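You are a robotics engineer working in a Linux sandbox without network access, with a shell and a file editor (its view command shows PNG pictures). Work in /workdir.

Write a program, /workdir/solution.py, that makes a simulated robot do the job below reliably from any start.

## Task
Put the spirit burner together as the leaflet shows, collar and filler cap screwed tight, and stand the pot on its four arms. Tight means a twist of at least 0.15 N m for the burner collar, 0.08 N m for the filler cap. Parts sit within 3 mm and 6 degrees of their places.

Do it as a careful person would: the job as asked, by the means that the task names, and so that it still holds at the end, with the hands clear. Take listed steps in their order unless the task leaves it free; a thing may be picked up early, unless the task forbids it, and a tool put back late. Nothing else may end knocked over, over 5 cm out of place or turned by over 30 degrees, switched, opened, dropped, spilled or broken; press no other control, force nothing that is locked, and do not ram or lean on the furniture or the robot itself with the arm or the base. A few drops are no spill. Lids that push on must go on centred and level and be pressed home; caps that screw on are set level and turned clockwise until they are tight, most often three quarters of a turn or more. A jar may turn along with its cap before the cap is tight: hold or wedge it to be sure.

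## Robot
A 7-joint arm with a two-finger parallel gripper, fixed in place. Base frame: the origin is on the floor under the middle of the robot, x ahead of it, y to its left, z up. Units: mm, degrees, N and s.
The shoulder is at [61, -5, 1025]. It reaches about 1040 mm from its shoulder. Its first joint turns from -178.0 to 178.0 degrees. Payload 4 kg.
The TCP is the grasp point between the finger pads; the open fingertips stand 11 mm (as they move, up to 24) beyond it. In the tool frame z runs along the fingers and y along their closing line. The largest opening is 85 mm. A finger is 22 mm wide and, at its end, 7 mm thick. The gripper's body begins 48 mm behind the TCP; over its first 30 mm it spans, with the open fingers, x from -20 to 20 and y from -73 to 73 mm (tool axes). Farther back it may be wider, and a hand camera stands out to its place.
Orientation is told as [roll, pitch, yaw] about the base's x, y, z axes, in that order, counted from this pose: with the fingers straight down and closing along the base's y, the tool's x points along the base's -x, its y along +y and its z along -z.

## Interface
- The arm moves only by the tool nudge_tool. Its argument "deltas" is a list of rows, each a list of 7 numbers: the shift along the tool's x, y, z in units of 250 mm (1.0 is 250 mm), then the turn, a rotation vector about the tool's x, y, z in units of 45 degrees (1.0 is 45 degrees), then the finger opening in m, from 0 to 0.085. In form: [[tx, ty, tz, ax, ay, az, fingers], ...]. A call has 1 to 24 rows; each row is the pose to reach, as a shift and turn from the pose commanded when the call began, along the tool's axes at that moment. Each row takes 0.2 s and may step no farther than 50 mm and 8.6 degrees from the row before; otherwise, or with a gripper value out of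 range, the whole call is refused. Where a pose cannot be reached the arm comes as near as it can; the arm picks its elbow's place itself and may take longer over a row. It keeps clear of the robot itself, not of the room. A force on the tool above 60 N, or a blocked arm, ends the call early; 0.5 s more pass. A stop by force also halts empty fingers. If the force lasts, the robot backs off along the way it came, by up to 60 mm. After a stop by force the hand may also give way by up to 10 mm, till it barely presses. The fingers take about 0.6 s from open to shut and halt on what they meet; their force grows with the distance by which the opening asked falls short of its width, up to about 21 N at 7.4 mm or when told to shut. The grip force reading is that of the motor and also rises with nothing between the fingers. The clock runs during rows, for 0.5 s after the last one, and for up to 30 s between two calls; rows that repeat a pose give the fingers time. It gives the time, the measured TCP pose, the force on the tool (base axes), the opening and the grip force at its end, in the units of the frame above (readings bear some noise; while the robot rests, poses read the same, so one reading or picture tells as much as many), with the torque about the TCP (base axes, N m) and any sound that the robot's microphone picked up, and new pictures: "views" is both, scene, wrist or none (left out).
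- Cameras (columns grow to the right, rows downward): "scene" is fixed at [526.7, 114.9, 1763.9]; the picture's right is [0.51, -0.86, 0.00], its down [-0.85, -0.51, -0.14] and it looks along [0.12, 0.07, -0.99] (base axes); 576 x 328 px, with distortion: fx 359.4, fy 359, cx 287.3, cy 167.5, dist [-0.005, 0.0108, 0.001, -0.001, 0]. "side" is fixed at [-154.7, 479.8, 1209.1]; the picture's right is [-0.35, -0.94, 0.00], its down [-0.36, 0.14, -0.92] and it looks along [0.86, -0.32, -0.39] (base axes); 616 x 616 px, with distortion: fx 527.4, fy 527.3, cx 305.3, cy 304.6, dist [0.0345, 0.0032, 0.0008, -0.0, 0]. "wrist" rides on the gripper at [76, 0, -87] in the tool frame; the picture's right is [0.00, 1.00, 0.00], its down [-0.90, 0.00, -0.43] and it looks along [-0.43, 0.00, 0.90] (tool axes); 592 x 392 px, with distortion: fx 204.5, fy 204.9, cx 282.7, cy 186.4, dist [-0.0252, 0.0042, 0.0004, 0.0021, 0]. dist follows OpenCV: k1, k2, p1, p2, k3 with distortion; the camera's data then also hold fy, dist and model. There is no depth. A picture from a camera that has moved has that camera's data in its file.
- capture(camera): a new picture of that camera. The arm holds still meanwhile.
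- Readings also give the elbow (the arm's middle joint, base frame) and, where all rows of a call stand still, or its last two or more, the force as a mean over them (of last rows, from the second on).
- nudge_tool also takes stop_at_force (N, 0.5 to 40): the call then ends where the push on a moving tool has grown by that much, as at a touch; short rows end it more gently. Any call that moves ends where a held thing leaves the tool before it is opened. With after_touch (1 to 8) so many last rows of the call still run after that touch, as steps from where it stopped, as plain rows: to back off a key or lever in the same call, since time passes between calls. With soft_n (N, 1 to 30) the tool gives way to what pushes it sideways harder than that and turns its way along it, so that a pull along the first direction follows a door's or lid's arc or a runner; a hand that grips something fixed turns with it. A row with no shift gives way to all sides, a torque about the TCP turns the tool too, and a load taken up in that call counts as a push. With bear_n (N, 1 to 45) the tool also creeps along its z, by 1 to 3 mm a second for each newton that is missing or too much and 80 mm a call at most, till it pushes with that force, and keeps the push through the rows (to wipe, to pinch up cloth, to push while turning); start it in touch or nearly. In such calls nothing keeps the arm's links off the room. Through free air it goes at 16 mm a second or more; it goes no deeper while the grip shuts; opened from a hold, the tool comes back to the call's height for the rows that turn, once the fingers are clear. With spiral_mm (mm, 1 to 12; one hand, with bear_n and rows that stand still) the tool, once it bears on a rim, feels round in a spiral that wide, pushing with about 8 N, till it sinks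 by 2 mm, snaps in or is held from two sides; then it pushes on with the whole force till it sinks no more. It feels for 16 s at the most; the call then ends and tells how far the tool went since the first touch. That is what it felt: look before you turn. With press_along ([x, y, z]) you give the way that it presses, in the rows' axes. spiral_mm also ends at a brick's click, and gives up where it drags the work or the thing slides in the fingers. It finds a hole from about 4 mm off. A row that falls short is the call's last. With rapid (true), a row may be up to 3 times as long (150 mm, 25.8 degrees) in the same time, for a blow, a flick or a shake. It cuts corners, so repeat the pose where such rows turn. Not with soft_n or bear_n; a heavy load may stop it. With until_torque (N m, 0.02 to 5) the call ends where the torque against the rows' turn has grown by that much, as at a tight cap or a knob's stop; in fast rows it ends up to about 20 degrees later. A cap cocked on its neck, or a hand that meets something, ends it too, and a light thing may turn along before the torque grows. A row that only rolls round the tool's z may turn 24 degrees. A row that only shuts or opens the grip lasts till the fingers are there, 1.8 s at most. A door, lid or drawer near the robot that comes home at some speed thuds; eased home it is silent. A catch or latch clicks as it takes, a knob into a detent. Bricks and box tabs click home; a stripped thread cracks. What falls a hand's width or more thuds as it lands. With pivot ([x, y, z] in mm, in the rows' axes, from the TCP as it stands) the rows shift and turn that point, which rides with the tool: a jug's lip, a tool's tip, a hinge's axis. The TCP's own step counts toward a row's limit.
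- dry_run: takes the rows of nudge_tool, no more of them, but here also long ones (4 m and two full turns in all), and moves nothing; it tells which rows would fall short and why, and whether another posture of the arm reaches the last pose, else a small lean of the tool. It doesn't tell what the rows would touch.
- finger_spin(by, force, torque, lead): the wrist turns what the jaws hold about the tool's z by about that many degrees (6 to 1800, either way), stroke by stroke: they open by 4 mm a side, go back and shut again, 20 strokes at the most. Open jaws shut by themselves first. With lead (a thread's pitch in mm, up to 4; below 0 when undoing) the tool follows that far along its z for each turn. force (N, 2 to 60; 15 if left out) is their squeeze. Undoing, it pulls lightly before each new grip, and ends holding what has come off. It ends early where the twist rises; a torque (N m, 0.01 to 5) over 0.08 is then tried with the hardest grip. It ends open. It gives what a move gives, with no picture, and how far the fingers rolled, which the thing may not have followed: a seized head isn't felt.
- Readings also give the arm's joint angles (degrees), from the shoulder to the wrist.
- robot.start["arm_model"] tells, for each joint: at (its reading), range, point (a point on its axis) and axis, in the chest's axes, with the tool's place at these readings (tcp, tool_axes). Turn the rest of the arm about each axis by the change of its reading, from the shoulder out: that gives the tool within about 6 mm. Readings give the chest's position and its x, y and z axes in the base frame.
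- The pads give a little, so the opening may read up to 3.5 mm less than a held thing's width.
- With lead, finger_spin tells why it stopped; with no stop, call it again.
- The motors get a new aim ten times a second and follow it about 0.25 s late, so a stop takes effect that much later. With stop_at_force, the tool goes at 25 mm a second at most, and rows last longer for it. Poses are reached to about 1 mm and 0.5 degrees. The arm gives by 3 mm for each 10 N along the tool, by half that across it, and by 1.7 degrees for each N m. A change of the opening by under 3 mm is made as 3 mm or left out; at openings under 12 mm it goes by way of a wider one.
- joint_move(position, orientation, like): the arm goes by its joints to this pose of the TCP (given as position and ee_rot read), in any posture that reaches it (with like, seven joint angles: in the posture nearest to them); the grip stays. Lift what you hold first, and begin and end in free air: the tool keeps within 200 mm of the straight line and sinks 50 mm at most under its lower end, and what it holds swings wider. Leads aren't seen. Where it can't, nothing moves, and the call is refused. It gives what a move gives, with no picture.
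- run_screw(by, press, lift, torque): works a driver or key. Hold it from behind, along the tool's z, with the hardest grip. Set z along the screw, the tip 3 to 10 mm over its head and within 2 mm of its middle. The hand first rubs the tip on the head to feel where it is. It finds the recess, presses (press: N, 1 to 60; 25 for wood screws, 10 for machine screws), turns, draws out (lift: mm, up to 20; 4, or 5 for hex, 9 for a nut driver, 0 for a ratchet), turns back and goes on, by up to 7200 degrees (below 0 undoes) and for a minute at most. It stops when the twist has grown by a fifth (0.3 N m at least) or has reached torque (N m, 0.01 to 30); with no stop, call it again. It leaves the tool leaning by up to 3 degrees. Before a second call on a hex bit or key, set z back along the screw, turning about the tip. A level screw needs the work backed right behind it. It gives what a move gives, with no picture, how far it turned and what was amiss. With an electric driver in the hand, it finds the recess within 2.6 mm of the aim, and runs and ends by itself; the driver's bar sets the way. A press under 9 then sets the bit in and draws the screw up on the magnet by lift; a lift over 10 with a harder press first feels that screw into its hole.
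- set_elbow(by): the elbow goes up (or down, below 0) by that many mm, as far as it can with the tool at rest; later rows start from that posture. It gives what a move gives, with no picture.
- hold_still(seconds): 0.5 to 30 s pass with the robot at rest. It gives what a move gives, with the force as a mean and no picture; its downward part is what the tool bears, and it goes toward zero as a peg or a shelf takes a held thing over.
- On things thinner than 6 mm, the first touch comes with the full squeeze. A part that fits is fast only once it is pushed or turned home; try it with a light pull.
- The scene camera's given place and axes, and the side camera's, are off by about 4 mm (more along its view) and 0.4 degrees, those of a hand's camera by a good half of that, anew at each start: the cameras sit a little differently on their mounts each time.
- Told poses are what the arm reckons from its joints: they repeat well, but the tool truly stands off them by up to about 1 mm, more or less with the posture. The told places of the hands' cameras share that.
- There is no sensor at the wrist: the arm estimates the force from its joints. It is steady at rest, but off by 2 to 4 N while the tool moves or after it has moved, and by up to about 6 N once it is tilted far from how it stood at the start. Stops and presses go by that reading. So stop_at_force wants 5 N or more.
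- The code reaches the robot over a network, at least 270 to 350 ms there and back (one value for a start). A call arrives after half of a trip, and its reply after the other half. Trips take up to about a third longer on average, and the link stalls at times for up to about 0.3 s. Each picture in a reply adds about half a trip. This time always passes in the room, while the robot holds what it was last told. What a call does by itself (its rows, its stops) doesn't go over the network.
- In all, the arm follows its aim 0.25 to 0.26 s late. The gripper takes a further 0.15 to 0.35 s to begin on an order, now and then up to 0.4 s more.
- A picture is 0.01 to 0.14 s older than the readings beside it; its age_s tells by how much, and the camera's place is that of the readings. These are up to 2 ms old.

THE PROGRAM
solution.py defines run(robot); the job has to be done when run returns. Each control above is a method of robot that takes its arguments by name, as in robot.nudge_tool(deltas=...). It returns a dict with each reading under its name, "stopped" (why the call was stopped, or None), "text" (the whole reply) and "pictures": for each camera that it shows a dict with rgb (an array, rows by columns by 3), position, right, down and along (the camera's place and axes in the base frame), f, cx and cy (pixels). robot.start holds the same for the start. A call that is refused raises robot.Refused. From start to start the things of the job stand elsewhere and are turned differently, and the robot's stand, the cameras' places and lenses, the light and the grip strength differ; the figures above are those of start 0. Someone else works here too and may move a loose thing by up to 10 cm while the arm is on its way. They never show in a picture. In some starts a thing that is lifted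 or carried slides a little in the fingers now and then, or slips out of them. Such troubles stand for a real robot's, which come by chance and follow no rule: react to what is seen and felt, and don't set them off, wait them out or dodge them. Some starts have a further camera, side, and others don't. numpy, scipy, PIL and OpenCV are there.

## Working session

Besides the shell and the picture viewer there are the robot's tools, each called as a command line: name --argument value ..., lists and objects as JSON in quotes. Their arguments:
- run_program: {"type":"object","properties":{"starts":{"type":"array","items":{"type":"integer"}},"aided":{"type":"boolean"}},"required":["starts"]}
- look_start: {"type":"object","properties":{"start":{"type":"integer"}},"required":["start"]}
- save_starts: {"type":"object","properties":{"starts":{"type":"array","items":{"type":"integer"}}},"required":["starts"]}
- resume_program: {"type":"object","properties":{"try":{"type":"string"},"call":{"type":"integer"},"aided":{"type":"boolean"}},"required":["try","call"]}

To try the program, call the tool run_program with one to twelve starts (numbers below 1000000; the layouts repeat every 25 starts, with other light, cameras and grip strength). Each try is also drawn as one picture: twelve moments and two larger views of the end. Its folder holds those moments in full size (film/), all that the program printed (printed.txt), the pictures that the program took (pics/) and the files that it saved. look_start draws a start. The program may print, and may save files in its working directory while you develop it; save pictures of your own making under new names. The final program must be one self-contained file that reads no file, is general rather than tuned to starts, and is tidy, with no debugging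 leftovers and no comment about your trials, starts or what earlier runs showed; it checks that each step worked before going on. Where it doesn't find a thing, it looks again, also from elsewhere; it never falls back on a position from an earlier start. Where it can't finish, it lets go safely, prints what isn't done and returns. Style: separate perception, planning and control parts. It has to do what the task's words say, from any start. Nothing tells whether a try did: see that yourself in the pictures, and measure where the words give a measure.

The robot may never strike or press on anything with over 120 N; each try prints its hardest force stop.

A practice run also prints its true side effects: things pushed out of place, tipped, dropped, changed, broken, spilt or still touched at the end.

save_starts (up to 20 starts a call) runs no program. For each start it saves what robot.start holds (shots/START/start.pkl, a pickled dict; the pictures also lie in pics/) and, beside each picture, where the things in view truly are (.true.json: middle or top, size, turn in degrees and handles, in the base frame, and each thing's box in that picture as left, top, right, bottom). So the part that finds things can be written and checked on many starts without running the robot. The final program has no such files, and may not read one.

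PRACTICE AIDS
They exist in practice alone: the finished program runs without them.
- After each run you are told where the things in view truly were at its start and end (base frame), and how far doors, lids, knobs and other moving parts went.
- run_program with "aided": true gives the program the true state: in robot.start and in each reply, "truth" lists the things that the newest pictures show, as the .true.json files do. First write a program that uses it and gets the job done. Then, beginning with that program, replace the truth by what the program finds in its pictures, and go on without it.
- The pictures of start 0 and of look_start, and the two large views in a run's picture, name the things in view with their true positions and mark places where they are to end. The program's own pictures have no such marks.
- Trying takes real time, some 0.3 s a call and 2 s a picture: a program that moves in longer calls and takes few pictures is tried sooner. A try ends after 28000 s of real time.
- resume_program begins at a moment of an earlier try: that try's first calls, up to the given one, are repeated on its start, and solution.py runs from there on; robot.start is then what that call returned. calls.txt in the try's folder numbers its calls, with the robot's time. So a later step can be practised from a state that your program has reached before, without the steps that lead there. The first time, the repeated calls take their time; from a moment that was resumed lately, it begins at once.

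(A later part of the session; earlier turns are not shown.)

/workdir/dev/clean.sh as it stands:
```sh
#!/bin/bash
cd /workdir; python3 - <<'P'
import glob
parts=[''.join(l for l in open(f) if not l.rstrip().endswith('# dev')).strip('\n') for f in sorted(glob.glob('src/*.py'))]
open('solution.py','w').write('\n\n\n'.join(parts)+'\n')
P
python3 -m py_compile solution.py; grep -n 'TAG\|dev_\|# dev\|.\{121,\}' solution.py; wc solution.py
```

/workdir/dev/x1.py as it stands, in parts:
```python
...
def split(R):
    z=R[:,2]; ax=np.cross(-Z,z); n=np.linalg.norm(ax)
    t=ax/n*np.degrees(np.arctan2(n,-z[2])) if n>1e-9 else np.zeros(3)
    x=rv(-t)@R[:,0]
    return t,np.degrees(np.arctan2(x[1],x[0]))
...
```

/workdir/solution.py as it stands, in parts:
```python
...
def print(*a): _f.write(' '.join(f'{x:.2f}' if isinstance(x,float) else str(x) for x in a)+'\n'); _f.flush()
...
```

```bash
cd /workdir && cp tmp/solution_033.py solution.py; for r in runs/034_start*; do echo -n "${r##*_start}: "; grep -v '^  #' $r/log.txt | grep 'BITE\|FOUND fibre\|^fibre\|SLID' | cut -c1-70 | sed 's/  */ /g; s/FOUND fibre seal//' | tr '\n' ';'; echo; done
```

```text
10:   err [0.4 1. 0.9] tilt 55/55 0.71 0.85; BITE side 9.00 depth 4.20 out 5.08;  err [0.8 1.1 0.9] tilt 0/0 0.86 0.94; BITE side 0.00 depth 1.20 out -45.21;
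12:   err [-0.1 -0.5 -0.8] tilt 62/62 0.67 0.84; BITE side 11.00 depth 2.70 out 3.57;  err [ 0. -0. -0.4] tilt 0/0 0.74 0.87; BITE side 0.00 depth 1.20 out -147.57;
17:   err [-1. 0.2 0.1] tilt 56/57 0.73 0.82; BITE side 9.00 depth 1.20 out 3.24;  err [-0.6 -0.3 -0.1] tilt 0/0 0.81 0.93; BITE side 0.00 depth 1.20 out -97.94;
19:   err [0. 0. 0.4] tilt 59/58 0.71 0.78; BITE side -10.00 depth 2.70 out 4.69;  err [ 0.3 0.4 -0.1] tilt 0/0 0.82 0.92; BITE side 0.00 depth 1.20 out -72.30;
269:   err [-0.2 -0.1 0.3] tilt 59/58 0.71 0.82; BITE side -10.00 depth 2.70 out 4.73;  err [ 0. -0.2 -0.3] tilt 0/0 0.77 0.92; BITE side 0.00 depth 1.20 out -71.43;
278:   err [ 0.6 -0.6 0.9] tilt 60/59 0.72 0.79; BITE side 11.00 depth 5.70 out 3.18;  err [ 0.9 -0.5 0.5] tilt 0/0 0.84 0.93; BITE side 0.00 depth 1.20 out -50.81;
287:   err [0.3 0.5 0.5] tilt 63/62 0.69 0.83; BITE side 10.00 depth 5.70 out 3.94;  err [0.2 1.2 0.5] tilt 0/0 0.75 0.90; BITE side 0.00 depth 1.20 out -146.00;
3:   err [-0. -0.6 0.4] tilt 58/59 0.73 0.86; BITE side 11.00 depth 1.20 out 3.60;  err [ 0.1 0.2 -0.1] tilt 0/0 0.80 0.82; BITE side 0.00 depth 1.20 out -50.81;
```

```bash
cd /workdir && dev/clean.sh && grep -n '#' solution.py | grep -v '====' | cut -c1-140; grep -n 'print(' solution.py | cut -c1-150; grep -n 'open(\|truth\|pickle\|import ' solution.py; python3 - <<'E'
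import ast,re
src=open('solution.py').read(); tree=ast.parse(src)
names=[n.name for n in ast.walk(tree) if isinstance(n,(ast.FunctionDef,ast.ClassDef))]
for n in tree.body:
    if isinstance(n,ast.Assign):
        names+=[x.id for t in n.targets for x in ast.walk(t) if isinstance(x,ast.Name)]
print('unused:',[n for n in names if len(re.findall(r'\b'+n+r'\b',src))<2 and not n.startswith('__')])
for f in ast.walk(tree):
    if isinstance(f,ast.FunctionDef):
        st={x.id for x in ast.walk(f) if isinstance(x,ast.Name) and isinstance(x.ctx,ast.Store)}|{a.arg for a in f.args.args}
        ld={x.id for x in ast.walk(f) if isinstance(x,ast.Name) and isinstance(x.ctx,ast.Load)}
        u=st-ld-{'_','self'}
        if u: print(f.name,u)
E
diff tmp/solution_033.py solution.py
```

```text
 2089 12230 99518 solution.py
17:# Geometry
280:# Catalogue: the things of the job and the robot's hand. Each thing's origin is at its foot.
325:# How well a pixel fits a colour, from its redness r, yellowness y and brightness v: logarithms, 0 for the board.
418:# Each holder with the parts that it may hold, and its slots.
426:# The light marks on the steel things, the wick and the guard's rims: colour, mark, a zone beside it and their contrast.
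469:# Perception: pictures, and fitting shapes to their edges
677:# Perception: finding things
839:        # Of a standing tube it is the wick that shows, of a lying one its sheen.
978:        picture[::2] += 0.04  # A faint ruling keeps blank stretches from matching.
994:        # On the tank it mirrors the brass, so there a lack of its own colour says little.
1128:# Planning
1143:# The board's surroundings are not known. For bands of height over the board: how far beyond its edge the hand may go.
1275:    # A thin plate that lies flat can only be nipped with the pads' lowest corners.
1573:# Control
1640:            # The readings scatter about the commanded pose, so a small miss moves the reckoning only a little.
1679:# The job
1704:    # ---- Getting about and looking
1824:    # ---- Taking and leaving
1841:        # To get a flat thing the fingertips have to feel for the ground.
1965:    # ---- Putting together
2087:    except Exception as reason:  # Whatever went wrong, the hand still has to let go and get clear.
2010:        print(f"{part.name}: it does not sit in its place")
2064:                print(f"{part.name}: {mishap}")
2086:        print("The burner is together and the pot stands on it.")
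2088:        print(f"Stopped: {reason}. Not done:", ", ".join(part.name for part in PARTS if part not in job.done))
6:import collections
7:import contextlib
8:import functools
9:import itertools
10:from dataclasses import dataclass, field, replace
12:import cv2
13:import numpy as np
14:from scipy.spatial.transform import Rotation
unused: ['run']
edges {'eye'}
1270c1270
<     for side, deeper in itertools.product((0, -3, 3, -6, 6, -9, 9), np.arange(-9, 9.1, 1.5)):
---
>     for side, deeper in itertools.product((0, -3, 3, -6, 6, -9, 9, -10, 10, -11, 11), np.arange(-9, 9.1, 1.5)):
1273c1273
<             cost = 3 * max(0, 1 - share) + (side / 8) ** 2 + abs(deeper) / 10
---
>             cost = 3 * max(0, 1 - share) + (side / 8) ** 2 + 2 * max(0, abs(side) - 9) + abs(deeper) / 10
```

run_program --starts '[289,290,291,292,293,294,295,296,297,298,299,300]' --aided false

```text
start 289: the program ran to its end; ended at 968 s after 256 calls; force stops 0; side effects: none; picture: runs/035_start289/film.png
truly, at the start (base frame, mm): spirit tank middle [612.0, 343.0, 761.0], turned -45.0 degrees; wick tube middle [431.0, 354.0, 767.0], turned -45.0 degrees; fibre seal middle [488.0, 290.0, 739.0], turned -28.0 degrees; flame crown middle [634.0, 515.0, 737.0], turned 148.0 degrees; wind guard middle [507.0, 579.0, 756.0], turned -105.0 degrees; copper snuffer middle [455.0, 403.0, 757.0], turned 13.0 degrees; pot arm middle [629.0, 193.0, 779.0], turned -135.0 degrees; pot arm middle [656.0, 166.0, 779.0], turned -135.0 degrees; pot arm middle [682.0, 139.0, 779.0], turned -135.0 degrees; pot arm middle [709.0, 113.0, 779.0], turned -135.0 degrees; one cup pot middle [760.0, 265.0, 778.0], turned 23.0 degrees; burner collar middle [465.0, 502.0, 746.0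], turned 123.0 degrees; filler cap middle [559.0, 455.0, 747.0], turned 149.0 degrees; small tea glass middle [286.0, 506.0, 764.0], turned -45.0 degrees; small tea glass middle [226.0, 566.0, 764.0], turned -45.0 degrees; small tea glass middle [350.0, 569.0, 764.0], turned -45.0 degrees
truly, at the end (base frame, mm): spirit tank middle [612.0, 343.0, 761.0], turned -45.0 degrees; wick tube middle [613.0, 343.0, 776.0], turned -60.0 degrees; fibre seal middle [613.0, 343.0, 787.0], turned -30.0 degrees; flame crown middle [612.0, 343.0, 799.0], turned 130.0 degrees; wind guard middle [613.0, 343.0, 788.0], turned -101.0 degrees; copper snuffer middle [643.0, 313.0, 789.0], turned -135.0 degrees; pot arm middle [612.0, 298.0, 788.0], turned -90.0 degrees; pot arm middle [567.0, 343.0, 788.0], turned -180.0 degrees; pot arm middle [612.0, 388.0, 788.0], turned 90.0 degrees; pot arm middle [657.0, 343.0, 788.0], turned 0.0 degrees; one cup pot middle [637.0, 318.0, 866.0], turned -45.0 degrees; burner collar middle [612.0, 343.0, 784.0], turned 151.0 degrees; filler cap middle [582.0, 312.0, 779.0], turned -177.0 degrees; grey work board middle [594.0, 325.0, 731.0], turned -45.0 degrees; wick block middle [432.0, 353.0, 747.0], turned -45.0 degrees; burner leaflet middle [805.0, 574.0, 858.0], turned -44.0 degrees
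flame crown: stopped in row 4: the held thing left the tool; the commanded pose is now the measured one
flame crown: it does not sit in its place
The burner is together and the pot stands on it.

start 290: the program ran to its end; ended at 902 s after 236 calls; force stops 0; side effects: none; picture: runs/035_start290/film.png
truly, at the start (base frame, mm): spirit tank middle [559.0, 317.0, 761.0], turned 133.0 degrees; wick tube middle [396.0, 318.0, 767.0], turned -45.0 degrees; fibre seal middle [440.0, 209.0, 739.0], turned 123.0 degrees; flame crown middle [443.0, 370.0, 743.0], turned -45.0 degrees; wind guard middle [440.0, 457.0, 756.0], turned 109.0 degrees; copper snuffer middle [547.0, 501.0, 757.0], turned -87.0 degrees; pot arm middle [593.0, 158.0, 779.0], turned -135.0 degrees; pot arm middle [620.0, 131.0, 779.0], turned -135.0 degrees; pot arm middle [647.0, 104.0, 779.0], turned -135.0 degrees; pot arm middle [674.0, 77.0, 779.0], turned -135.0 degrees; one cup pot middle [770.0, 221.0, 778.0], turned -57.0 degrees; burner collar middle [320.0, 332.0, 746.0], turned -134.0 degrees; filler cap middle [438.0, 284.0, 747.0], turned -35.0 degrees; arm rack middle [619.0, 103.0, 749.0], turned -45.0 degrees; dry tag middle [833.0, -112.0, 767.0], turned 45.0 degrees; clean tag middle [861.0, -140.0, 767.0], turned 45.0 degrees
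truly, at the end (base frame, mm): spirit tank middle [560.0, 318.0, 761.0], turned 133.0 degrees; wick tube middle [559.0, 318.0, 776.0], turned -62.0 degrees; fibre seal middle [560.0, 318.0, 787.0], turned 130.0 degrees; flame crown middle [560.0, 318.0, 799.0], turned -53.0 degrees; wind guard middle [560.0, 318.0, 788.0], turned 131.0 degrees; copper snuffer middle [531.0, 350.0, 789.0], turned -144.0 degrees; pot arm middle [561.0, 363.0, 788.0], turned 88.0 degrees; pot arm middle [558.0, 273.0, 788.0], turned -92.0 degrees; pot arm middle [515.0, 319.0, 788.0], turned 178.0 degrees; pot arm middle [605.0, 316.0, 788.0], turned -2.0 degrees; one cup pot middle [536.0, 344.0, 866.0], turned 133.0 degrees; burner collar middle [560.0, 318.0, 784.0], turned -154.0 degrees; filler cap middle [591.0, 347.0, 779.0], turned 105.0 degrees; wick block middle [396.0, 318.0, 747.0], turned -45.0 degrees; grey work board middle [559.0, 290.0, 731.0], turned -45.0 degrees; small tea glass middle [251.0, 470.0, 764.0], turned -45.0 degrees
The burner is together and the pot stands on it.

start 291: the program ran to its end; ended at 961 s after 248 calls; force stops 0; side effects: none; picture: runs/035_start291/film.png
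truly, at the start (base frame, mm): spirit tank middle [473.0, 295.0, 761.0], turned 44.0 degrees; wick tube middle [325.0, 318.0, 767.0], turned -45.0 degrees; fibre seal middle [347.0, 402.0, 739.0], turned 39.0 degrees; flame crown middle [373.0, 370.0, 743.0], turned -45.0 degrees; wind guard middle [395.0, 465.0, 756.0], turned -12.0 degrees; copper snuffer middle [576.0, 204.0, 757.0], turned 129.0 degrees; pot arm middle [523.0, 158.0, 779.0], turned -135.0 degrees; pot arm middle [550.0, 131.0, 779.0], turned -135.0 degrees; pot arm middle [576.0, 104.0, 779.0], turned -135.0 degrees; pot arm middle [603.0, 77.0, 779.0], turned -135.0 degrees; one cup pot middle [675.0, 208.0, 778.0], turned -37.0 degrees; burner collar middle [288.0, 359.0, 746.0], turned -104.0 degrees; filler cap middle [680.0, 332.0, 735.0], turned -176.0 degrees; dry tag middle [762.0, -112.0, 767.0], turned 45.0 degrees; clean tag middle [791.0, -140.0, 767.0], turned 45.0 degrees; arm rack middle [548.0, 103.0, 749.0], turned -45.0 degrees
truly, at the end (base frame, mm): spirit tank middle [473.0, 295.0, 761.0], turned 44.0 degrees; wick tube middle [473.0, 296.0, 776.0], turned -61.0 degrees; fibre seal middle [474.0, 295.0, 787.0], turned 22.0 degrees; flame crown middle [473.0, 295.0, 799.0], turned -58.0 degrees; wind guard middle [474.0, 296.0, 788.0], turned -14.0 degrees; copper snuffer middle [505.0, 325.0, 789.0], turned 144.0 degrees; pot arm middle [472.0, 250.0, 788.0], turned -91.0 degrees; pot arm middle [428.0, 296.0, 788.0], turned 179.0 degrees; pot arm middle [474.0, 340.0, 788.0], turned 89.0 degrees; pot arm middle [518.0, 294.0, 788.0], turned -1.0 degrees; one cup pot middle [499.0, 320.0, 866.0], turned 44.0 degrees; burner collar middle [473.0, 295.0, 784.0],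 turned -42.0 degrees; filler cap middle [503.0, 264.0, 779.0], turned -128.0 degrees; wick block middle [325.0, 318.0, 747.0], turned -45.0 degrees; grey work board middle [488.0, 290.0, 731.0], turned -45.0 degrees; carrier stem middle [315.0, 598.0, 820.0], turned -45.0 degrees
The burner is together and the pot stands on it.

start 292: the program ran to its end; ended at 1005 s after 272 calls; force stops 0; side effects: none; picture: runs/035_start292/film.png
truly, at the start (base frame, mm): spirit tank middle [612.0, 272.0, 761.0], turned -45.0 degrees; wick tube middle [431.0, 283.0, 767.0], turned -45.0 degrees; fibre seal middle [489.0, 142.0, 735.0], turned 137.0 degrees; flame crown middle [666.0, 387.0, 743.0], turned 132.0 degrees; wind guard middle [470.0, 451.0, 756.0], turned 145.0 degrees; copper snuffer middle [625.0, 476.0, 735.0], turned 141.0 degrees; pot arm middle [629.0, 122.0, 779.0], turned -135.0 degrees; pot arm middle [656.0, 96.0, 779.0], turned -135.0 degrees; pot arm middle [682.0, 69.0, 779.0], turned -135.0 degrees; pot arm middle [709.0, 42.0, 779.0], turned -135.0 degrees; one cup pot middle [773.0, 193.0, 778.0], turned -3.0 degrees; burner collar middle [356.0, 323.0, 746.0], turned 134.0 degrees; filler cap middle [553.0, 164.0, 747.0], turned -164.0 degrees; arm rack middle [654.0, 67.0, 749.0], turned -45.0 degrees; wick block middle [431.0, 283.0, 747.0], turned -45.0 degrees; grey work board middle [594.0, 255.0, 731.0], turned -45.0 degrees
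truly, at the end (base frame, mm): spirit tank middle [612.0, 272.0, 761.0], turned -50.0 degrees; wick tube middle [612.0, 272.0, 776.0], turned -65.0 degrees; fibre seal middle [612.0, 271.0, 787.0], turned 158.0 degrees; flame crown middle [612.0, 272.0, 799.0], turned 136.0 degrees; wind guard middle [612.0, 272.0, 788.0], turned 164.0 degrees; copper snuffer middle [639.0, 239.0, 789.0], turned 79.0 degrees; pot arm middle [608.0, 227.0, 788.0], turned -95.0 degrees; pot arm middle [567.0, 276.0, 788.0], turned 175.0 degrees; pot arm middle [616.0, 316.0, 788.0], turned 85.0 degrees; pot arm middle [657.0, 268.0, 788.0], turned -5.0 degrees; one cup pot middle [636.0, 245.0, 866.0], turned -50.0 degrees; burner collar middle [612.0, 272.0, 784.0], turned 99.0 degrees; filler cap middle [579.0, 244.0, 779.0], turned 12.0 degrees; grey work board middle [594.0, 255.0, 731.0], turned -45.0 degrees; burner leaflet middle [832.0, 465.0, 858.0], turned -57.0 degrees; wick block middle [431.0, 283.0, 747.0], turned -45.0 degrees
The burner is together and the pot stands on it.

start 293: the program ran to its end; ended at 1062 s after 270 calls; force stops 0; side effects: none; picture: runs/035_start293/film.png
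truly, at the start (base frame, mm): spirit tank middle [682.0, 343.0, 761.0], turned -45.0 degrees; wick tube middle [502.0, 354.0, 767.0], turned -45.0 degrees; fibre seal middle [460.0, 520.0, 727.0], turned -86.0 degrees; flame crown middle [549.0, 405.0, 743.0], turned -45.0 degrees; wind guard middle [536.0, 488.0, 756.0], turned -143.0 degrees; copper snuffer middle [785.0, 410.0, 757.0], turned 168.0 degrees; pot arm middle [699.0, 193.0, 779.0], turned -135.0 degrees; pot arm middle [726.0, 166.0, 779.0], turned -135.0 degrees; pot arm middle [753.0, 139.0, 779.0], turned -135.0 degrees; pot arm middle [780.0, 113.0, 779.0], turned -135.0 degrees; one cup pot middle [852.0, 244.0, 778.0], turned -37.0 degrees; burner collar middle [401.0, 459.0, 741.0], turned 11.0 degrees; filler cap middle [577.0, 286.0, 747.0], turned -3.0 degrees
truly, at the end (base frame, mm): spirit tank middle [683.0, 343.0, 761.0], turned -45.0 degrees; wick tube middle [683.0, 343.0, 776.0], turned -60.0 degrees; fibre seal middle [683.0, 343.0, 787.0], turned -117.0 degrees; flame crown middle [683.0, 343.0, 799.0], turned -53.0 degrees; wind guard middle [683.0, 343.0, 788.0], turned -115.0 degrees; copper snuffer middle [713.0, 313.0, 789.0], turned -136.0 degrees; pot arm middle [682.0, 388.0, 788.0], turned 90.0 degrees; pot arm middle [683.0, 298.0, 788.0], turned -90.0 degrees; pot arm middle [638.0, 343.0, 788.0], turned -180.0 degrees; pot arm middle [728.0, 343.0, 788.0], turned 0.0 degrees; one cup pot middle [707.0, 318.0, 866.0], turned -46.0 degrees; burner collar middle [683.0, 343.0, 784.0], turned -3.0 degrees; filler cap middle [652.0, 312.0, 779.0], turned 167.0 degrees; grey work board middle [665.0, 325.0, 731.0], turned -45.0 degrees; wick block middle [502.0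, 353.0, 747.0], turned -45.0 degrees; carrier stem middle [491.0, 633.0, 820.0], turned -45.0 degrees
copper snuffer: its place cannot be reached so
The burner is together and the pot stands on it.

start 294: the program ran to its end; ended at 1042 s after 275 calls; force stops 0; side effects: none; picture: runs/035_start294/film.png
truly, at the start (base frame, mm): spirit tank middle [628.0, 280.0, 761.0], turned 41.0 degrees; wick tube middle [396.0, 247.0, 767.0], turned -45.0 degrees; fibre seal middle [494.0, 502.0, 734.0], turned -33.0 degrees; flame crown middle [580.0, 409.0, 743.0], turned 170.0 degrees; wind guard middle [346.0, 351.0, 756.0], turned -59.0 degrees; copper snuffer middle [489.0, 310.0, 757.0], turned 54.0 degrees; pot arm middle [593.0, 87.0, 779.0], turned -135.0 degrees; pot arm middle [620.0, 60.0, 779.0], turned -135.0 degrees; pot arm middle [647.0, 33.0, 779.0], turned -135.0 degrees; pot arm middle [674.0, 6.0, 779.0], turned -135.0 degrees; one cup pot middle [746.0, 138.0, 778.0], turned -37.0 degrees; burner collar middle [281.0, 295.0, 746.0], turned 132.0 degrees; filler cap middle [451.0, 236.0, 747.0], turned -160.0 degrees; arm rack middle [619.0, 32.0, 749.0], turned -45.0 degrees
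truly, at the end (base frame, mm): spirit tank middle [629.0, 280.0, 761.0], turned 41.0 degrees; wick tube middle [629.0, 280.0, 776.0], turned -74.0 degrees; fibre seal middle [629.0, 280.0, 787.0], turned 70.0 degrees; flame crown middle [629.0, 280.0, 799.0], turned 151.0 degrees; wind guard middle [629.0, 280.0, 788.0], turned -59.0 degrees; copper snuffer middle [661.0, 308.0, 789.0], turned -38.0 degrees; pot arm middle [626.0, 235.0, 788.0], turned -94.0 degrees; pot arm middle [584.0, 283.0, 788.0], turned 176.0 degrees; pot arm middle [632.0, 325.0, 788.0], turned 86.0 degrees; pot arm middle [674.0, 277.0, 788.0], turned -4.0 degrees; one cup pot middle [655.0, 303.0, 866.0], turned 41.0 degrees; burner collar middle [629.0, 280.0, 784.0], turned 68.0 degrees; filler cap middle [657.0, 247.0, 779.0], turned -99.0 degrees; grey work board middle [559.0, 219.0, 731.0], turned -45.0 degrees; burner leaflet middle [781.0, 477.0, 858.0], turned -39.0 degrees; arm rack middle [617.0, 32.0, 749.0], turned -45.0 degrees
pot arm 3: stopped in row 4: the held thing left the tool; the commanded pose is now the measured one
pot arm 3: it does not sit in its place
The burner is together and the pot stands on it.

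start 295: the program ran to its end; ended at 1274 s after 329 calls; force stops 0; side effects: none; picture: runs/035_start295/film.png
truly, at the start (base frame, mm): spirit tank middle [612.0, 343.0, 761.0], turned -45.0 degrees; wick tube middle [431.0, 354.0, 767.0], turned -45.0 degrees; fibre seal middle [461.0, 498.0, 739.0], turned 25.0 degrees; flame crown middle [484.0, 380.0, 743.0], turned -19.0 degrees; wind guard middle [465.0, 286.0, 756.0], turned -39.0 degrees; copper snuffer middle [562.0, 465.0, 757.0], turned -140.0 degrees; pot arm middle [629.0, 193.0, 779.0], turned -135.0 degrees; pot arm middle [656.0, 166.0, 779.0], turned -135.0 degrees; pot arm middle [682.0, 139.0, 779.0], turned -135.0 degrees; pot arm middle [709.0, 113.0, 779.0], turned -135.0 degrees; one cup pot middle [786.0, 271.0, 778.0], turned -173.0 degrees; burner collar middle [537.0, 177.0, 746.0], turned 8.0 degrees; filler cap middle [718.0, 482.0, 735.0], turned 145.0 degrees; small tea glass middle [286.0, 506.0, 764.0], turned -45.0 degrees; small tea glass middle [226.0, 566.0, 764.0], turned -45.0 degrees; small tea glass middle [350.0, 569.0, 764.0], turned -45.0 degrees
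truly, at the end (base frame, mm): spirit tank middle [612.0, 344.0, 761.0], turned -45.0 degrees; wick tube middle [612.0, 344.0, 776.0], turned -60.0 degrees; fibre seal middle [611.0, 344.0, 787.0], turned 22.0 degrees; flame crown middle [612.0, 344.0, 799.0], turned -26.0 degrees; wind guard middle [612.0, 344.0, 788.0], turned -47.0 degrees; copper snuffer middle [642.0, 313.0, 789.0], turned -154.0 degrees; pot arm middle [612.0, 299.0, 788.0], turned -90.0 degrees; pot arm middle [567.0, 344.0, 788.0], turned 180.0 degrees; pot arm middle [612.0, 389.0, 788.0], turned 90.0 degrees; pot arm middle [657.0, 344.0, 788.0], turned 0.0 degrees; one cup pot middle [637.0, 319.0, 866.0], turned -46.0 degrees; burner collar middle [612.0, 344.0, 784.0], turned 27.0 degrees; filler cap middle [581.0, 313.0, 779.0], turned 87.0 degrees; grey work board middle [594.0, 325.0, 731.0], turned -45.0 degrees; wick block middle [431.0, 353.0, 747.0], turned -45.0 degrees; arm rack middle [652.0, 137.0, 749.0], turned -45.0 degrees
fibre seal: it is no longer there
filler cap: it did not go down into its place
pot arm 2: stopped in row 5: the held thing left the tool; the commanded pose is now the measured one
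pot arm 2: it does not sit in its place
The burner is together and the pot stands on it.

start 296: the program ran to its end; ended at 1197 s after 308 calls; force stops 0; side effects: none; picture: runs/035_start296/film.png
truly, at the start (base frame, mm): spirit tank middle [576.0, 308.0, 761.0], turned -45.0 degrees; wick tube middle [396.0, 318.0, 767.0], turned -45.0 degrees; fibre seal middle [431.0, 470.0, 739.0], turned -96.0 degrees; flame crown middle [508.0, 214.0, 743.0], turned 68.0 degrees; wind guard middle [484.0, 561.0, 756.0], turned -159.0 degrees; copper snuffer middle [642.0, 448.0, 745.0], turned 167.0 degrees; pot arm middle [593.0, 158.0, 779.0], turned -135.0 degrees; pot arm middle [620.0, 131.0, 779.0], turned -135.0 degrees; pot arm middle [647.0, 104.0, 779.0], turned -135.0 degrees; pot arm middle [674.0, 77.0, 779.0], turned -135.0 degrees; one cup pot middle [748.0, 238.0, 778.0], turned -124.0 degrees; burner collar middle [539.0, 498.0, 746.0], turned -16.0 degrees; filler cap middle [443.0, 385.0, 747.0], turned -135.0 degrees; wick block middle [396.0, 318.0, 747.0], turned -45.0 degrees; grey work board middle [559.0, 290.0, 731.0], turned -45.0 degrees; arm rack middle [619.0, 103.0, 749.0], turned -45.0 degrees
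truly, at the end (base frame, mm): spirit tank middle [576.0, 308.0, 761.0], turned -45.0 degrees; wick tube middle [576.0, 308.0, 776.0], turned -61.0 degrees; fibre seal middle [576.0, 308.0, 787.0], turned -115.0 degrees; flame crown middle [576.0, 308.0, 799.0], turned 85.0 degrees; wind guard middle [577.0, 309.0, 788.0], turned 133.0 degrees; copper snuffer middle [607.0, 278.0, 789.0], turned -121.0 degrees; pot arm middle [576.0, 263.0, 788.0], turned -90.0 degrees; pot arm middle [531.0, 308.0, 788.0], turned 180.0 degrees; pot arm middle [576.0, 353.0, 788.0], turned 90.0 degrees; pot arm middle [621.0, 308.0, 788.0], turned 0.0 degrees; one cup pot middle [602.0, 283.0, 866.0], turned -45.0 degrees; burner collar middle [576.0, 308.0, 784.0], turned -79.0 degrees; filler cap middle [546.0, 278.0, 779.0], turned -158.0 degrees; arm rack middle [618.0, 102.0, 749.0], turned -45.0 degrees; grey work board middle [559.0, 290.0, 731.0], turned -45.0 degrees; wick block middle [396.0, 318.0, 747.0], turned -45.0 degrees
burner collar: stopped in row 5: the held thing left the tool; the commanded pose is now the measured one
burner collar: it does not sit in its place
burner collar: stopped in row 6: the held thing left the tool; the commanded pose is now the measured one
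burner collar: it does not sit in its place
wind guard: stopped in row 13: the held thing left the tool; the commanded pose is now the measured one
wind guard: it does not sit in its place
copper snuffer: it is no longer there
The burner is together and the pot stands on it.

start 297: the program ran to its end; ended at 1226 s after 325 calls; force stops 0; side effects: none; picture: runs/035_start297/film.png
truly, at the start (base frame, mm): spirit tank middle [605.0, 416.0, 761.0], turned 40.0 degrees; wick tube middle [396.0, 389.0, 767.0], turned -45.0 degrees; fibre seal middle [455.0, 484.0, 739.0], turned -54.0 degrees; flame crown middle [528.0, 298.0, 743.0], turned -162.0 degrees; wind guard middle [433.0, 322.0, 756.0], turned 116.0 degrees; copper snuffer middle [605.0, 596.0, 735.0], turned 3.0 degrees; pot arm middle [593.0, 229.0, 779.0], turned -135.0 degrees; pot arm middle [620.0, 202.0, 779.0], turned -135.0 degrees; pot arm middle [647.0, 175.0, 779.0], turned -135.0 degrees; pot arm middle [674.0, 148.0, 779.0], turned -135.0 degrees; one cup pot middle [763.0, 300.0, 778.0], turned -139.0 degrees; burner collar middle [353.0, 564.0, 740.0], turned -60.0 degrees; filler cap middle [532.0, 525.0, 747.0], turned 111.0 degrees; arm rack middle [619.0, 173.0, 749.0], turned -45.0 degrees
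truly, at the end (base frame, mm): spirit tank middle [605.0, 417.0, 761.0], turned 40.0 degrees; wick tube middle [605.0, 417.0, 776.0], turned -49.0 degrees; fibre seal middle [605.0, 417.0, 787.0], turned -68.0 degrees; flame crown middle [605.0, 417.0, 799.0], turned -155.0 degrees; wind guard middle [605.0, 418.0, 788.0], turned 105.0 degrees; copper snuffer middle [638.0, 445.0, 789.0], turned -42.0 degrees; pot arm middle [609.0, 462.0, 788.0], turned 85.0 degrees; pot arm middle [650.0, 414.0, 788.0], turned -5.0 degrees; pot arm middle [602.0, 372.0, 788.0], turned -95.0 degrees; pot arm middle [560.0, 420.0, 788.0], turned 175.0 degrees; one cup pot middle [631.0, 442.0, 866.0], turned 43.0 degrees; burner collar middle [605.0, 417.0, 784.0], turned -92.0 degrees; filler cap middle [633.0, 384.0, 779.0], turned 99.0 degrees; burner leaflet middle [786.0, 615.0, 858.0], turned -37.0 degrees; carrier stem middle [385.0, 668.0, 820.0], turned -45.0 degrees; grey work board middle [559.0, 361.0, 731.0], turned -45.0 degrees
pot: it is no longer there
The burner is together and the pot stands on it.

start 298: the program ran to its end; ended at 987 s after 258 calls; force stops 0; side effects: none; picture: runs/035_start298/film.png
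truly, at the start (base frame, mm): spirit tank middle [541.0, 343.0, 761.0], turned -45.0 degrees; wick tube middle [361.0, 354.0, 767.0], turned -45.0 degrees; fibre seal middle [221.0, 426.0, 727.0], turned 74.0 degrees; flame crown middle [441.0, 406.0, 743.0], turned 50.0 degrees; wind guard middle [461.0, 585.0, 756.0], turned -68.0 degrees; copper snuffer middle [613.0, 428.0, 757.0], turned -49.0 degrees; pot arm middle [558.0, 193.0, 779.0], turned -135.0 degrees; pot arm middle [585.0, 166.0, 779.0], turned -135.0 degrees; pot arm middle [612.0, 139.0, 779.0], turned -135.0 degrees; pot arm middle [639.0, 113.0, 779.0], turned -135.0 degrees; one cup pot middle [721.0, 276.0, 778.0], turned -2.0 degrees; burner collar middle [338.0, 498.0, 746.0], turned 144.0 degrees; filler cap middle [605.0, 510.0, 735.0], turned 66.0 degrees; arm rack middle [583.0, 138.0, 749.0], turned -45.0 degrees; wick block middle [361.0, 354.0, 747.0], turned -45.0 degrees; grey work board middle [523.0, 325.0, 731.0], turned -45.0 degrees
truly, at the end (base frame, mm): spirit tank middle [540.0, 342.0, 761.0], turned -45.0 degrees; wick tube middle [540.0, 343.0, 776.0], turned -61.0 degrees; fibre seal middle [539.0, 342.0, 787.0], turned 23.0 degrees; flame crown middle [540.0, 342.0, 799.0], turned 37.0 degrees; wind guard middle [540.0, 343.0, 788.0], turned -87.0 degrees; copper snuffer middle [571.0, 312.0, 789.0], turned 79.0 degrees; pot arm middle [540.0, 297.0, 788.0], turned -90.0 degrees; pot arm middle [495.0, 342.0, 788.0], turned 180.0 degrees; pot arm middle [541.0, 387.0, 788.0], turned 90.0 degrees; pot arm middle [585.0, 342.0, 788.0], turned 0.0 degrees; one cup pot middle [566.0, 318.0, 866.0], turned -45.0 degrees; burner collar middle [540.0, 342.0, 784.0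], turned -161.0 degrees; filler cap middle [510.0, 312.0, 779.0], turned 76.0 degrees; grey work board middle [523.0, 325.0, 731.0], turned -45.0 degrees; burner leaflet middle [782.0, 546.0, 858.0], turned -52.0 degrees; wick block middle [360.0, 353.0, 747.0], turned -45.0 degrees
The burner is together and the pot stands on it.

start 299: the program ran to its end; ended at 1223 s after 344 calls; force stops 0; side effects: none; picture: runs/035_start299/film.png
truly, at the start (base frame, mm): spirit tank middle [541.0, 272.0, 761.0], turned -45.0 degrees; wick tube middle [361.0, 283.0, 767.0], turned -45.0 degrees; fibre seal middle [439.0, 197.0, 739.0], turned 166.0 degrees; flame crown middle [539.0, 473.0, 738.0], turned 43.0 degrees; wind guard middle [407.0, 505.0, 756.0], turned 53.0 degrees; copper snuffer middle [392.0, 322.0, 757.0], turned 121.0 degrees; pot arm middle [558.0, 122.0, 779.0], turned -135.0 degrees; pot arm middle [585.0, 96.0, 779.0], turned -135.0 degrees; pot arm middle [612.0, 69.0, 779.0], turned -135.0 degrees; pot arm middle [639.0, 42.0, 779.0], turned -135.0 degrees; one cup pot middle [708.0, 195.0, 778.0], turned 126.0 degrees; burner collar middle [431.0, 394.0, 746.0], turned -96.0 degrees; filler cap middle [416.0, 240.0, 747.0], turned 92.0 degrees; arm rack middle [583.0, 67.0, 749.0], turned -45.0 degrees; grey work board middle [523.0, 255.0, 731.0], turned -45.0 degrees; wick block middle [361.0, 283.0, 747.0], turned -45.0 degrees
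truly, at the end (base frame, mm): spirit tank middle [541.0, 273.0, 761.0], turned -45.0 degrees; wick tube middle [541.0, 273.0, 776.0], turned -61.0 degrees; fibre seal middle [541.0, 273.0, 787.0], turned 174.0 degrees; flame crown middle [541.0, 272.0, 799.0], turned -98.0 degrees; wind guard middle [541.0, 272.0, 788.0], turned 58.0 degrees; copper snuffer middle [571.0, 243.0, 789.0], turned -4.0 degrees; pot arm middle [541.0, 228.0, 788.0], turned -90.0 degrees; pot arm middle [496.0, 273.0, 788.0], turned 180.0 degrees; pot arm middle [541.0, 318.0, 788.0], turned 90.0 degrees; pot arm middle [586.0, 273.0, 788.0], turned 0.0 degrees; one cup pot middle [567.0, 249.0, 866.0], turned -45.0 degrees; burner collar middle [541.0, 273.0, 784.0], turned -127.0 degrees; filler cap middle [510.0, 242.0, 779.0], turned -176.0 degrees; arm rack middle [582.0, 67.0, 749.0], turned -45.0 degrees; grey work board middle [523.0, 255.0, 731.0], turned -45.0 degrees; wick block middle [361.0, 283.0, 747.0], turned -45.0 degrees
The burner is together and the pot stands on it.

start 300: the program ran to its end; ended at 1074 s after 280 calls; force stops 0; side effects: none; picture: runs/035_start300/film.png
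truly, at the start (base frame, mm): spirit tank middle [682.0, 272.0, 761.0], turned -45.0 degrees; wick tube middle [502.0, 283.0, 767.0], turned -45.0 degrees; fibre seal middle [490.0, 457.0, 739.0], turned 91.0 degrees; flame crown middle [564.0, 221.0, 743.0], turned 96.0 degrees; wind guard middle [586.0, 486.0, 756.0], turned -68.0 degrees; copper snuffer middle [539.0, 259.0, 757.0], turned -140.0 degrees; pot arm middle [699.0, 122.0, 779.0], turned -135.0 degrees; pot arm middle [726.0, 96.0, 779.0], turned -135.0 degrees; pot arm middle [753.0, 69.0, 779.0], turned -135.0 degrees; pot arm middle [780.0, 42.0, 779.0], turned -135.0 degrees; one cup pot middle [852.0, 173.0, 778.0], turned -37.0 degrees; burner collar middle [557.0, 392.0, 746.0], turned 12.0 degrees; filler cap middle [686.0, 436.0, 747.0], turned 123.0 degrees; small tea glass middle [357.0, 435.0, 764.0], turned -45.0 degrees; wick block middle [502.0, 283.0, 747.0], turned -45.0 degrees; small tea glass middle [297.0, 495.0, 764.0], turned -45.0 degrees
truly, at the end (base frame, mm): spirit tank middle [680.0, 269.0, 761.0], turned -46.0 degrees; wick tube middle [680.0, 269.0, 776.0], turned -64.0 degrees; fibre seal middle [680.0, 269.0, 787.0], turned 71.0 degrees; flame crown middle [680.0, 269.0, 799.0], turned 100.0 degrees; wind guard middle [680.0, 269.0, 788.0], turned -87.0 degrees; copper snuffer middle [710.0, 238.0, 789.0], turned -120.0 degrees; pot arm middle [725.0, 268.0, 788.0], turned -1.0 degrees; pot arm middle [681.0, 314.0, 788.0], turned 89.0 degrees; pot arm middle [680.0, 224.0, 788.0], turned -91.0 degrees; pot arm middle [635.0, 270.0, 788.0], turned 179.0 degrees; one cup pot middle [704.0, 244.0, 866.0], turned -47.0 degrees; burner collar middle [680.0,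 269.0, 784.0], turned 51.0 degrees; filler cap middle [649.0, 239.0, 779.0], turned 97.0 degrees; grey work board middle [665.0, 255.0, 731.0], turned -45.0 degrees; wick block middle [502.0, 283.0, 747.0], turned -45.0 degrees; arm rack middle [723.0, 66.0, 749.0], turned -45.0 degrees
burner collar: stopped in row 5: the held thing left the tool; the commanded pose is now the measured one
burner collar: it does not sit in its place
filler cap: the fingers did not get round it
filler cap: it does not sit in its place
The burner is together and the pot stands on it.
```

```bash
cd /workdir && cp solution.py tmp/solution_035.py && cp -r src tmp/src_035; cmp solution.py runs/035_start289/solution.py && echo "same as tested"; python3 - <<'E'
for s in range(289,301):
    L=[l.split() for l in open(f'runs/035_start{s}/calls.txt') if l[0].isdigit()]
    t=[float(l[1]) for l in L]; sp=[(i,t[i]-t[i-1]) for i,l in enumerate(L) if l[3]=='finger_spin']
    groups=[[sp[0]]]
    for a in sp[1:]:
        if a[0]-groups[-1][-1][0]<=3: groups[-1].append(a)
        else: groups.append([a])
    P=open(f'runs/035_start{s}/printed.txt').read()
    print(s,[(len(g),round(g[-1][1],1)) for g in groups],'slips',P.count('left the tool')+P.count('slipped'))
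E
```

```text
same as tested
289 [(12, 12.9), (11, 14.4)] slips 1
290 [(11, 15.5), (11, 15.4)] slips 0
291 [(11, 15.1), (11, 14.2)] slips 0
292 [(11, 15.3), (11, 14.2)] slips 0
293 [(11, 15.4), (11, 14.6)] slips 0
294 [(11, 15.4), (11, 14.1)] slips 1
295 [(12, 12.4), (11, 14.5)] slips 1
296 [(11, 15.1), (11, 14.6)] slips 3
297 [(11, 15.1), (11, 14.2)] slips 0
298 [(11, 15.0), (11, 14.6)] slips 0
299 [(12, 12.1), (11, 14.5)] slips 0
300 [(11, 15.2), (13, 14.6)] slips 1
```

View /workdir/runs/035_start296/film.png

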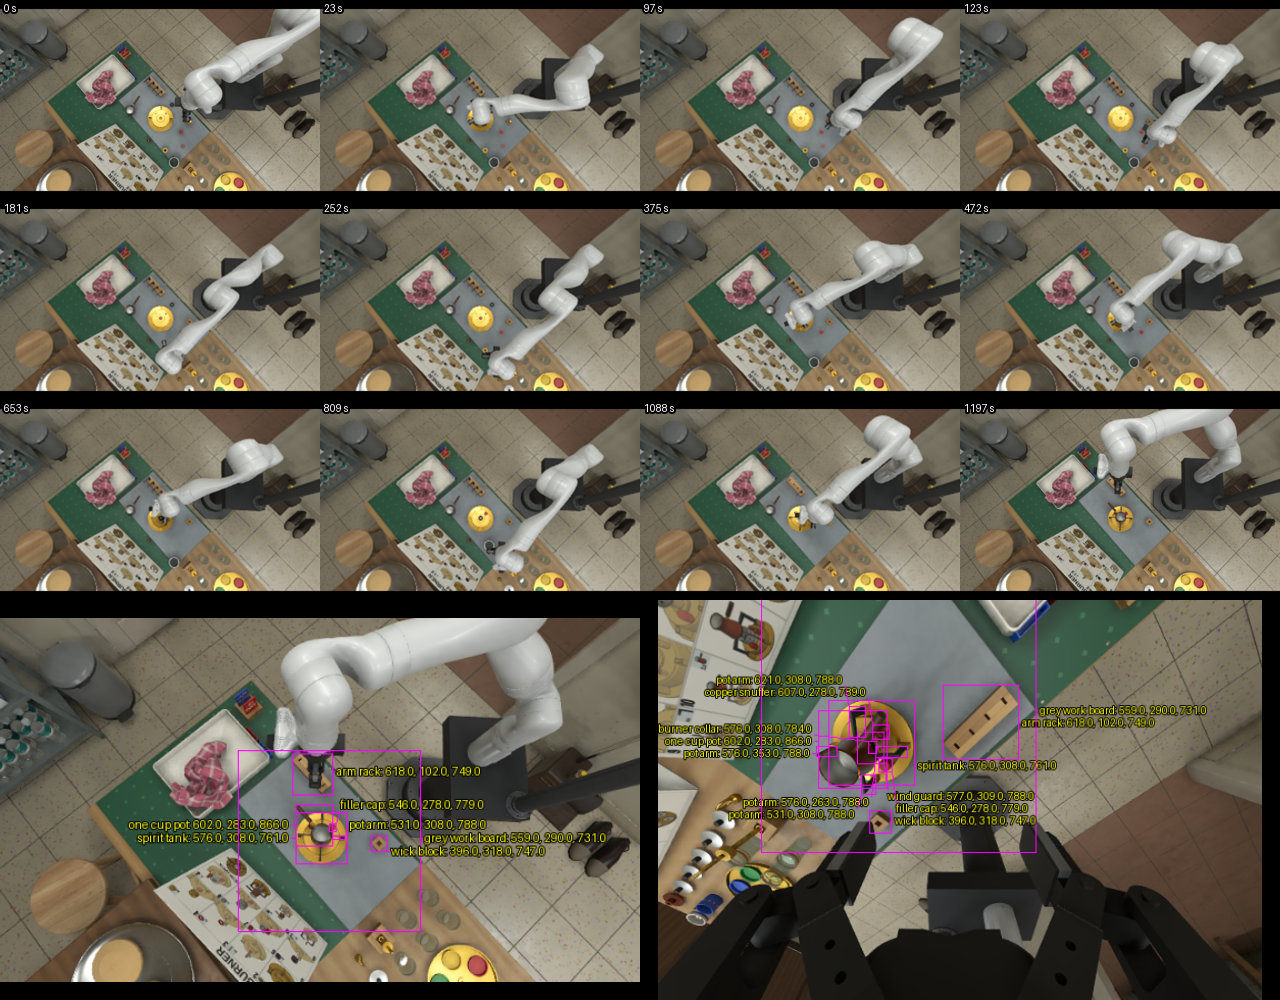

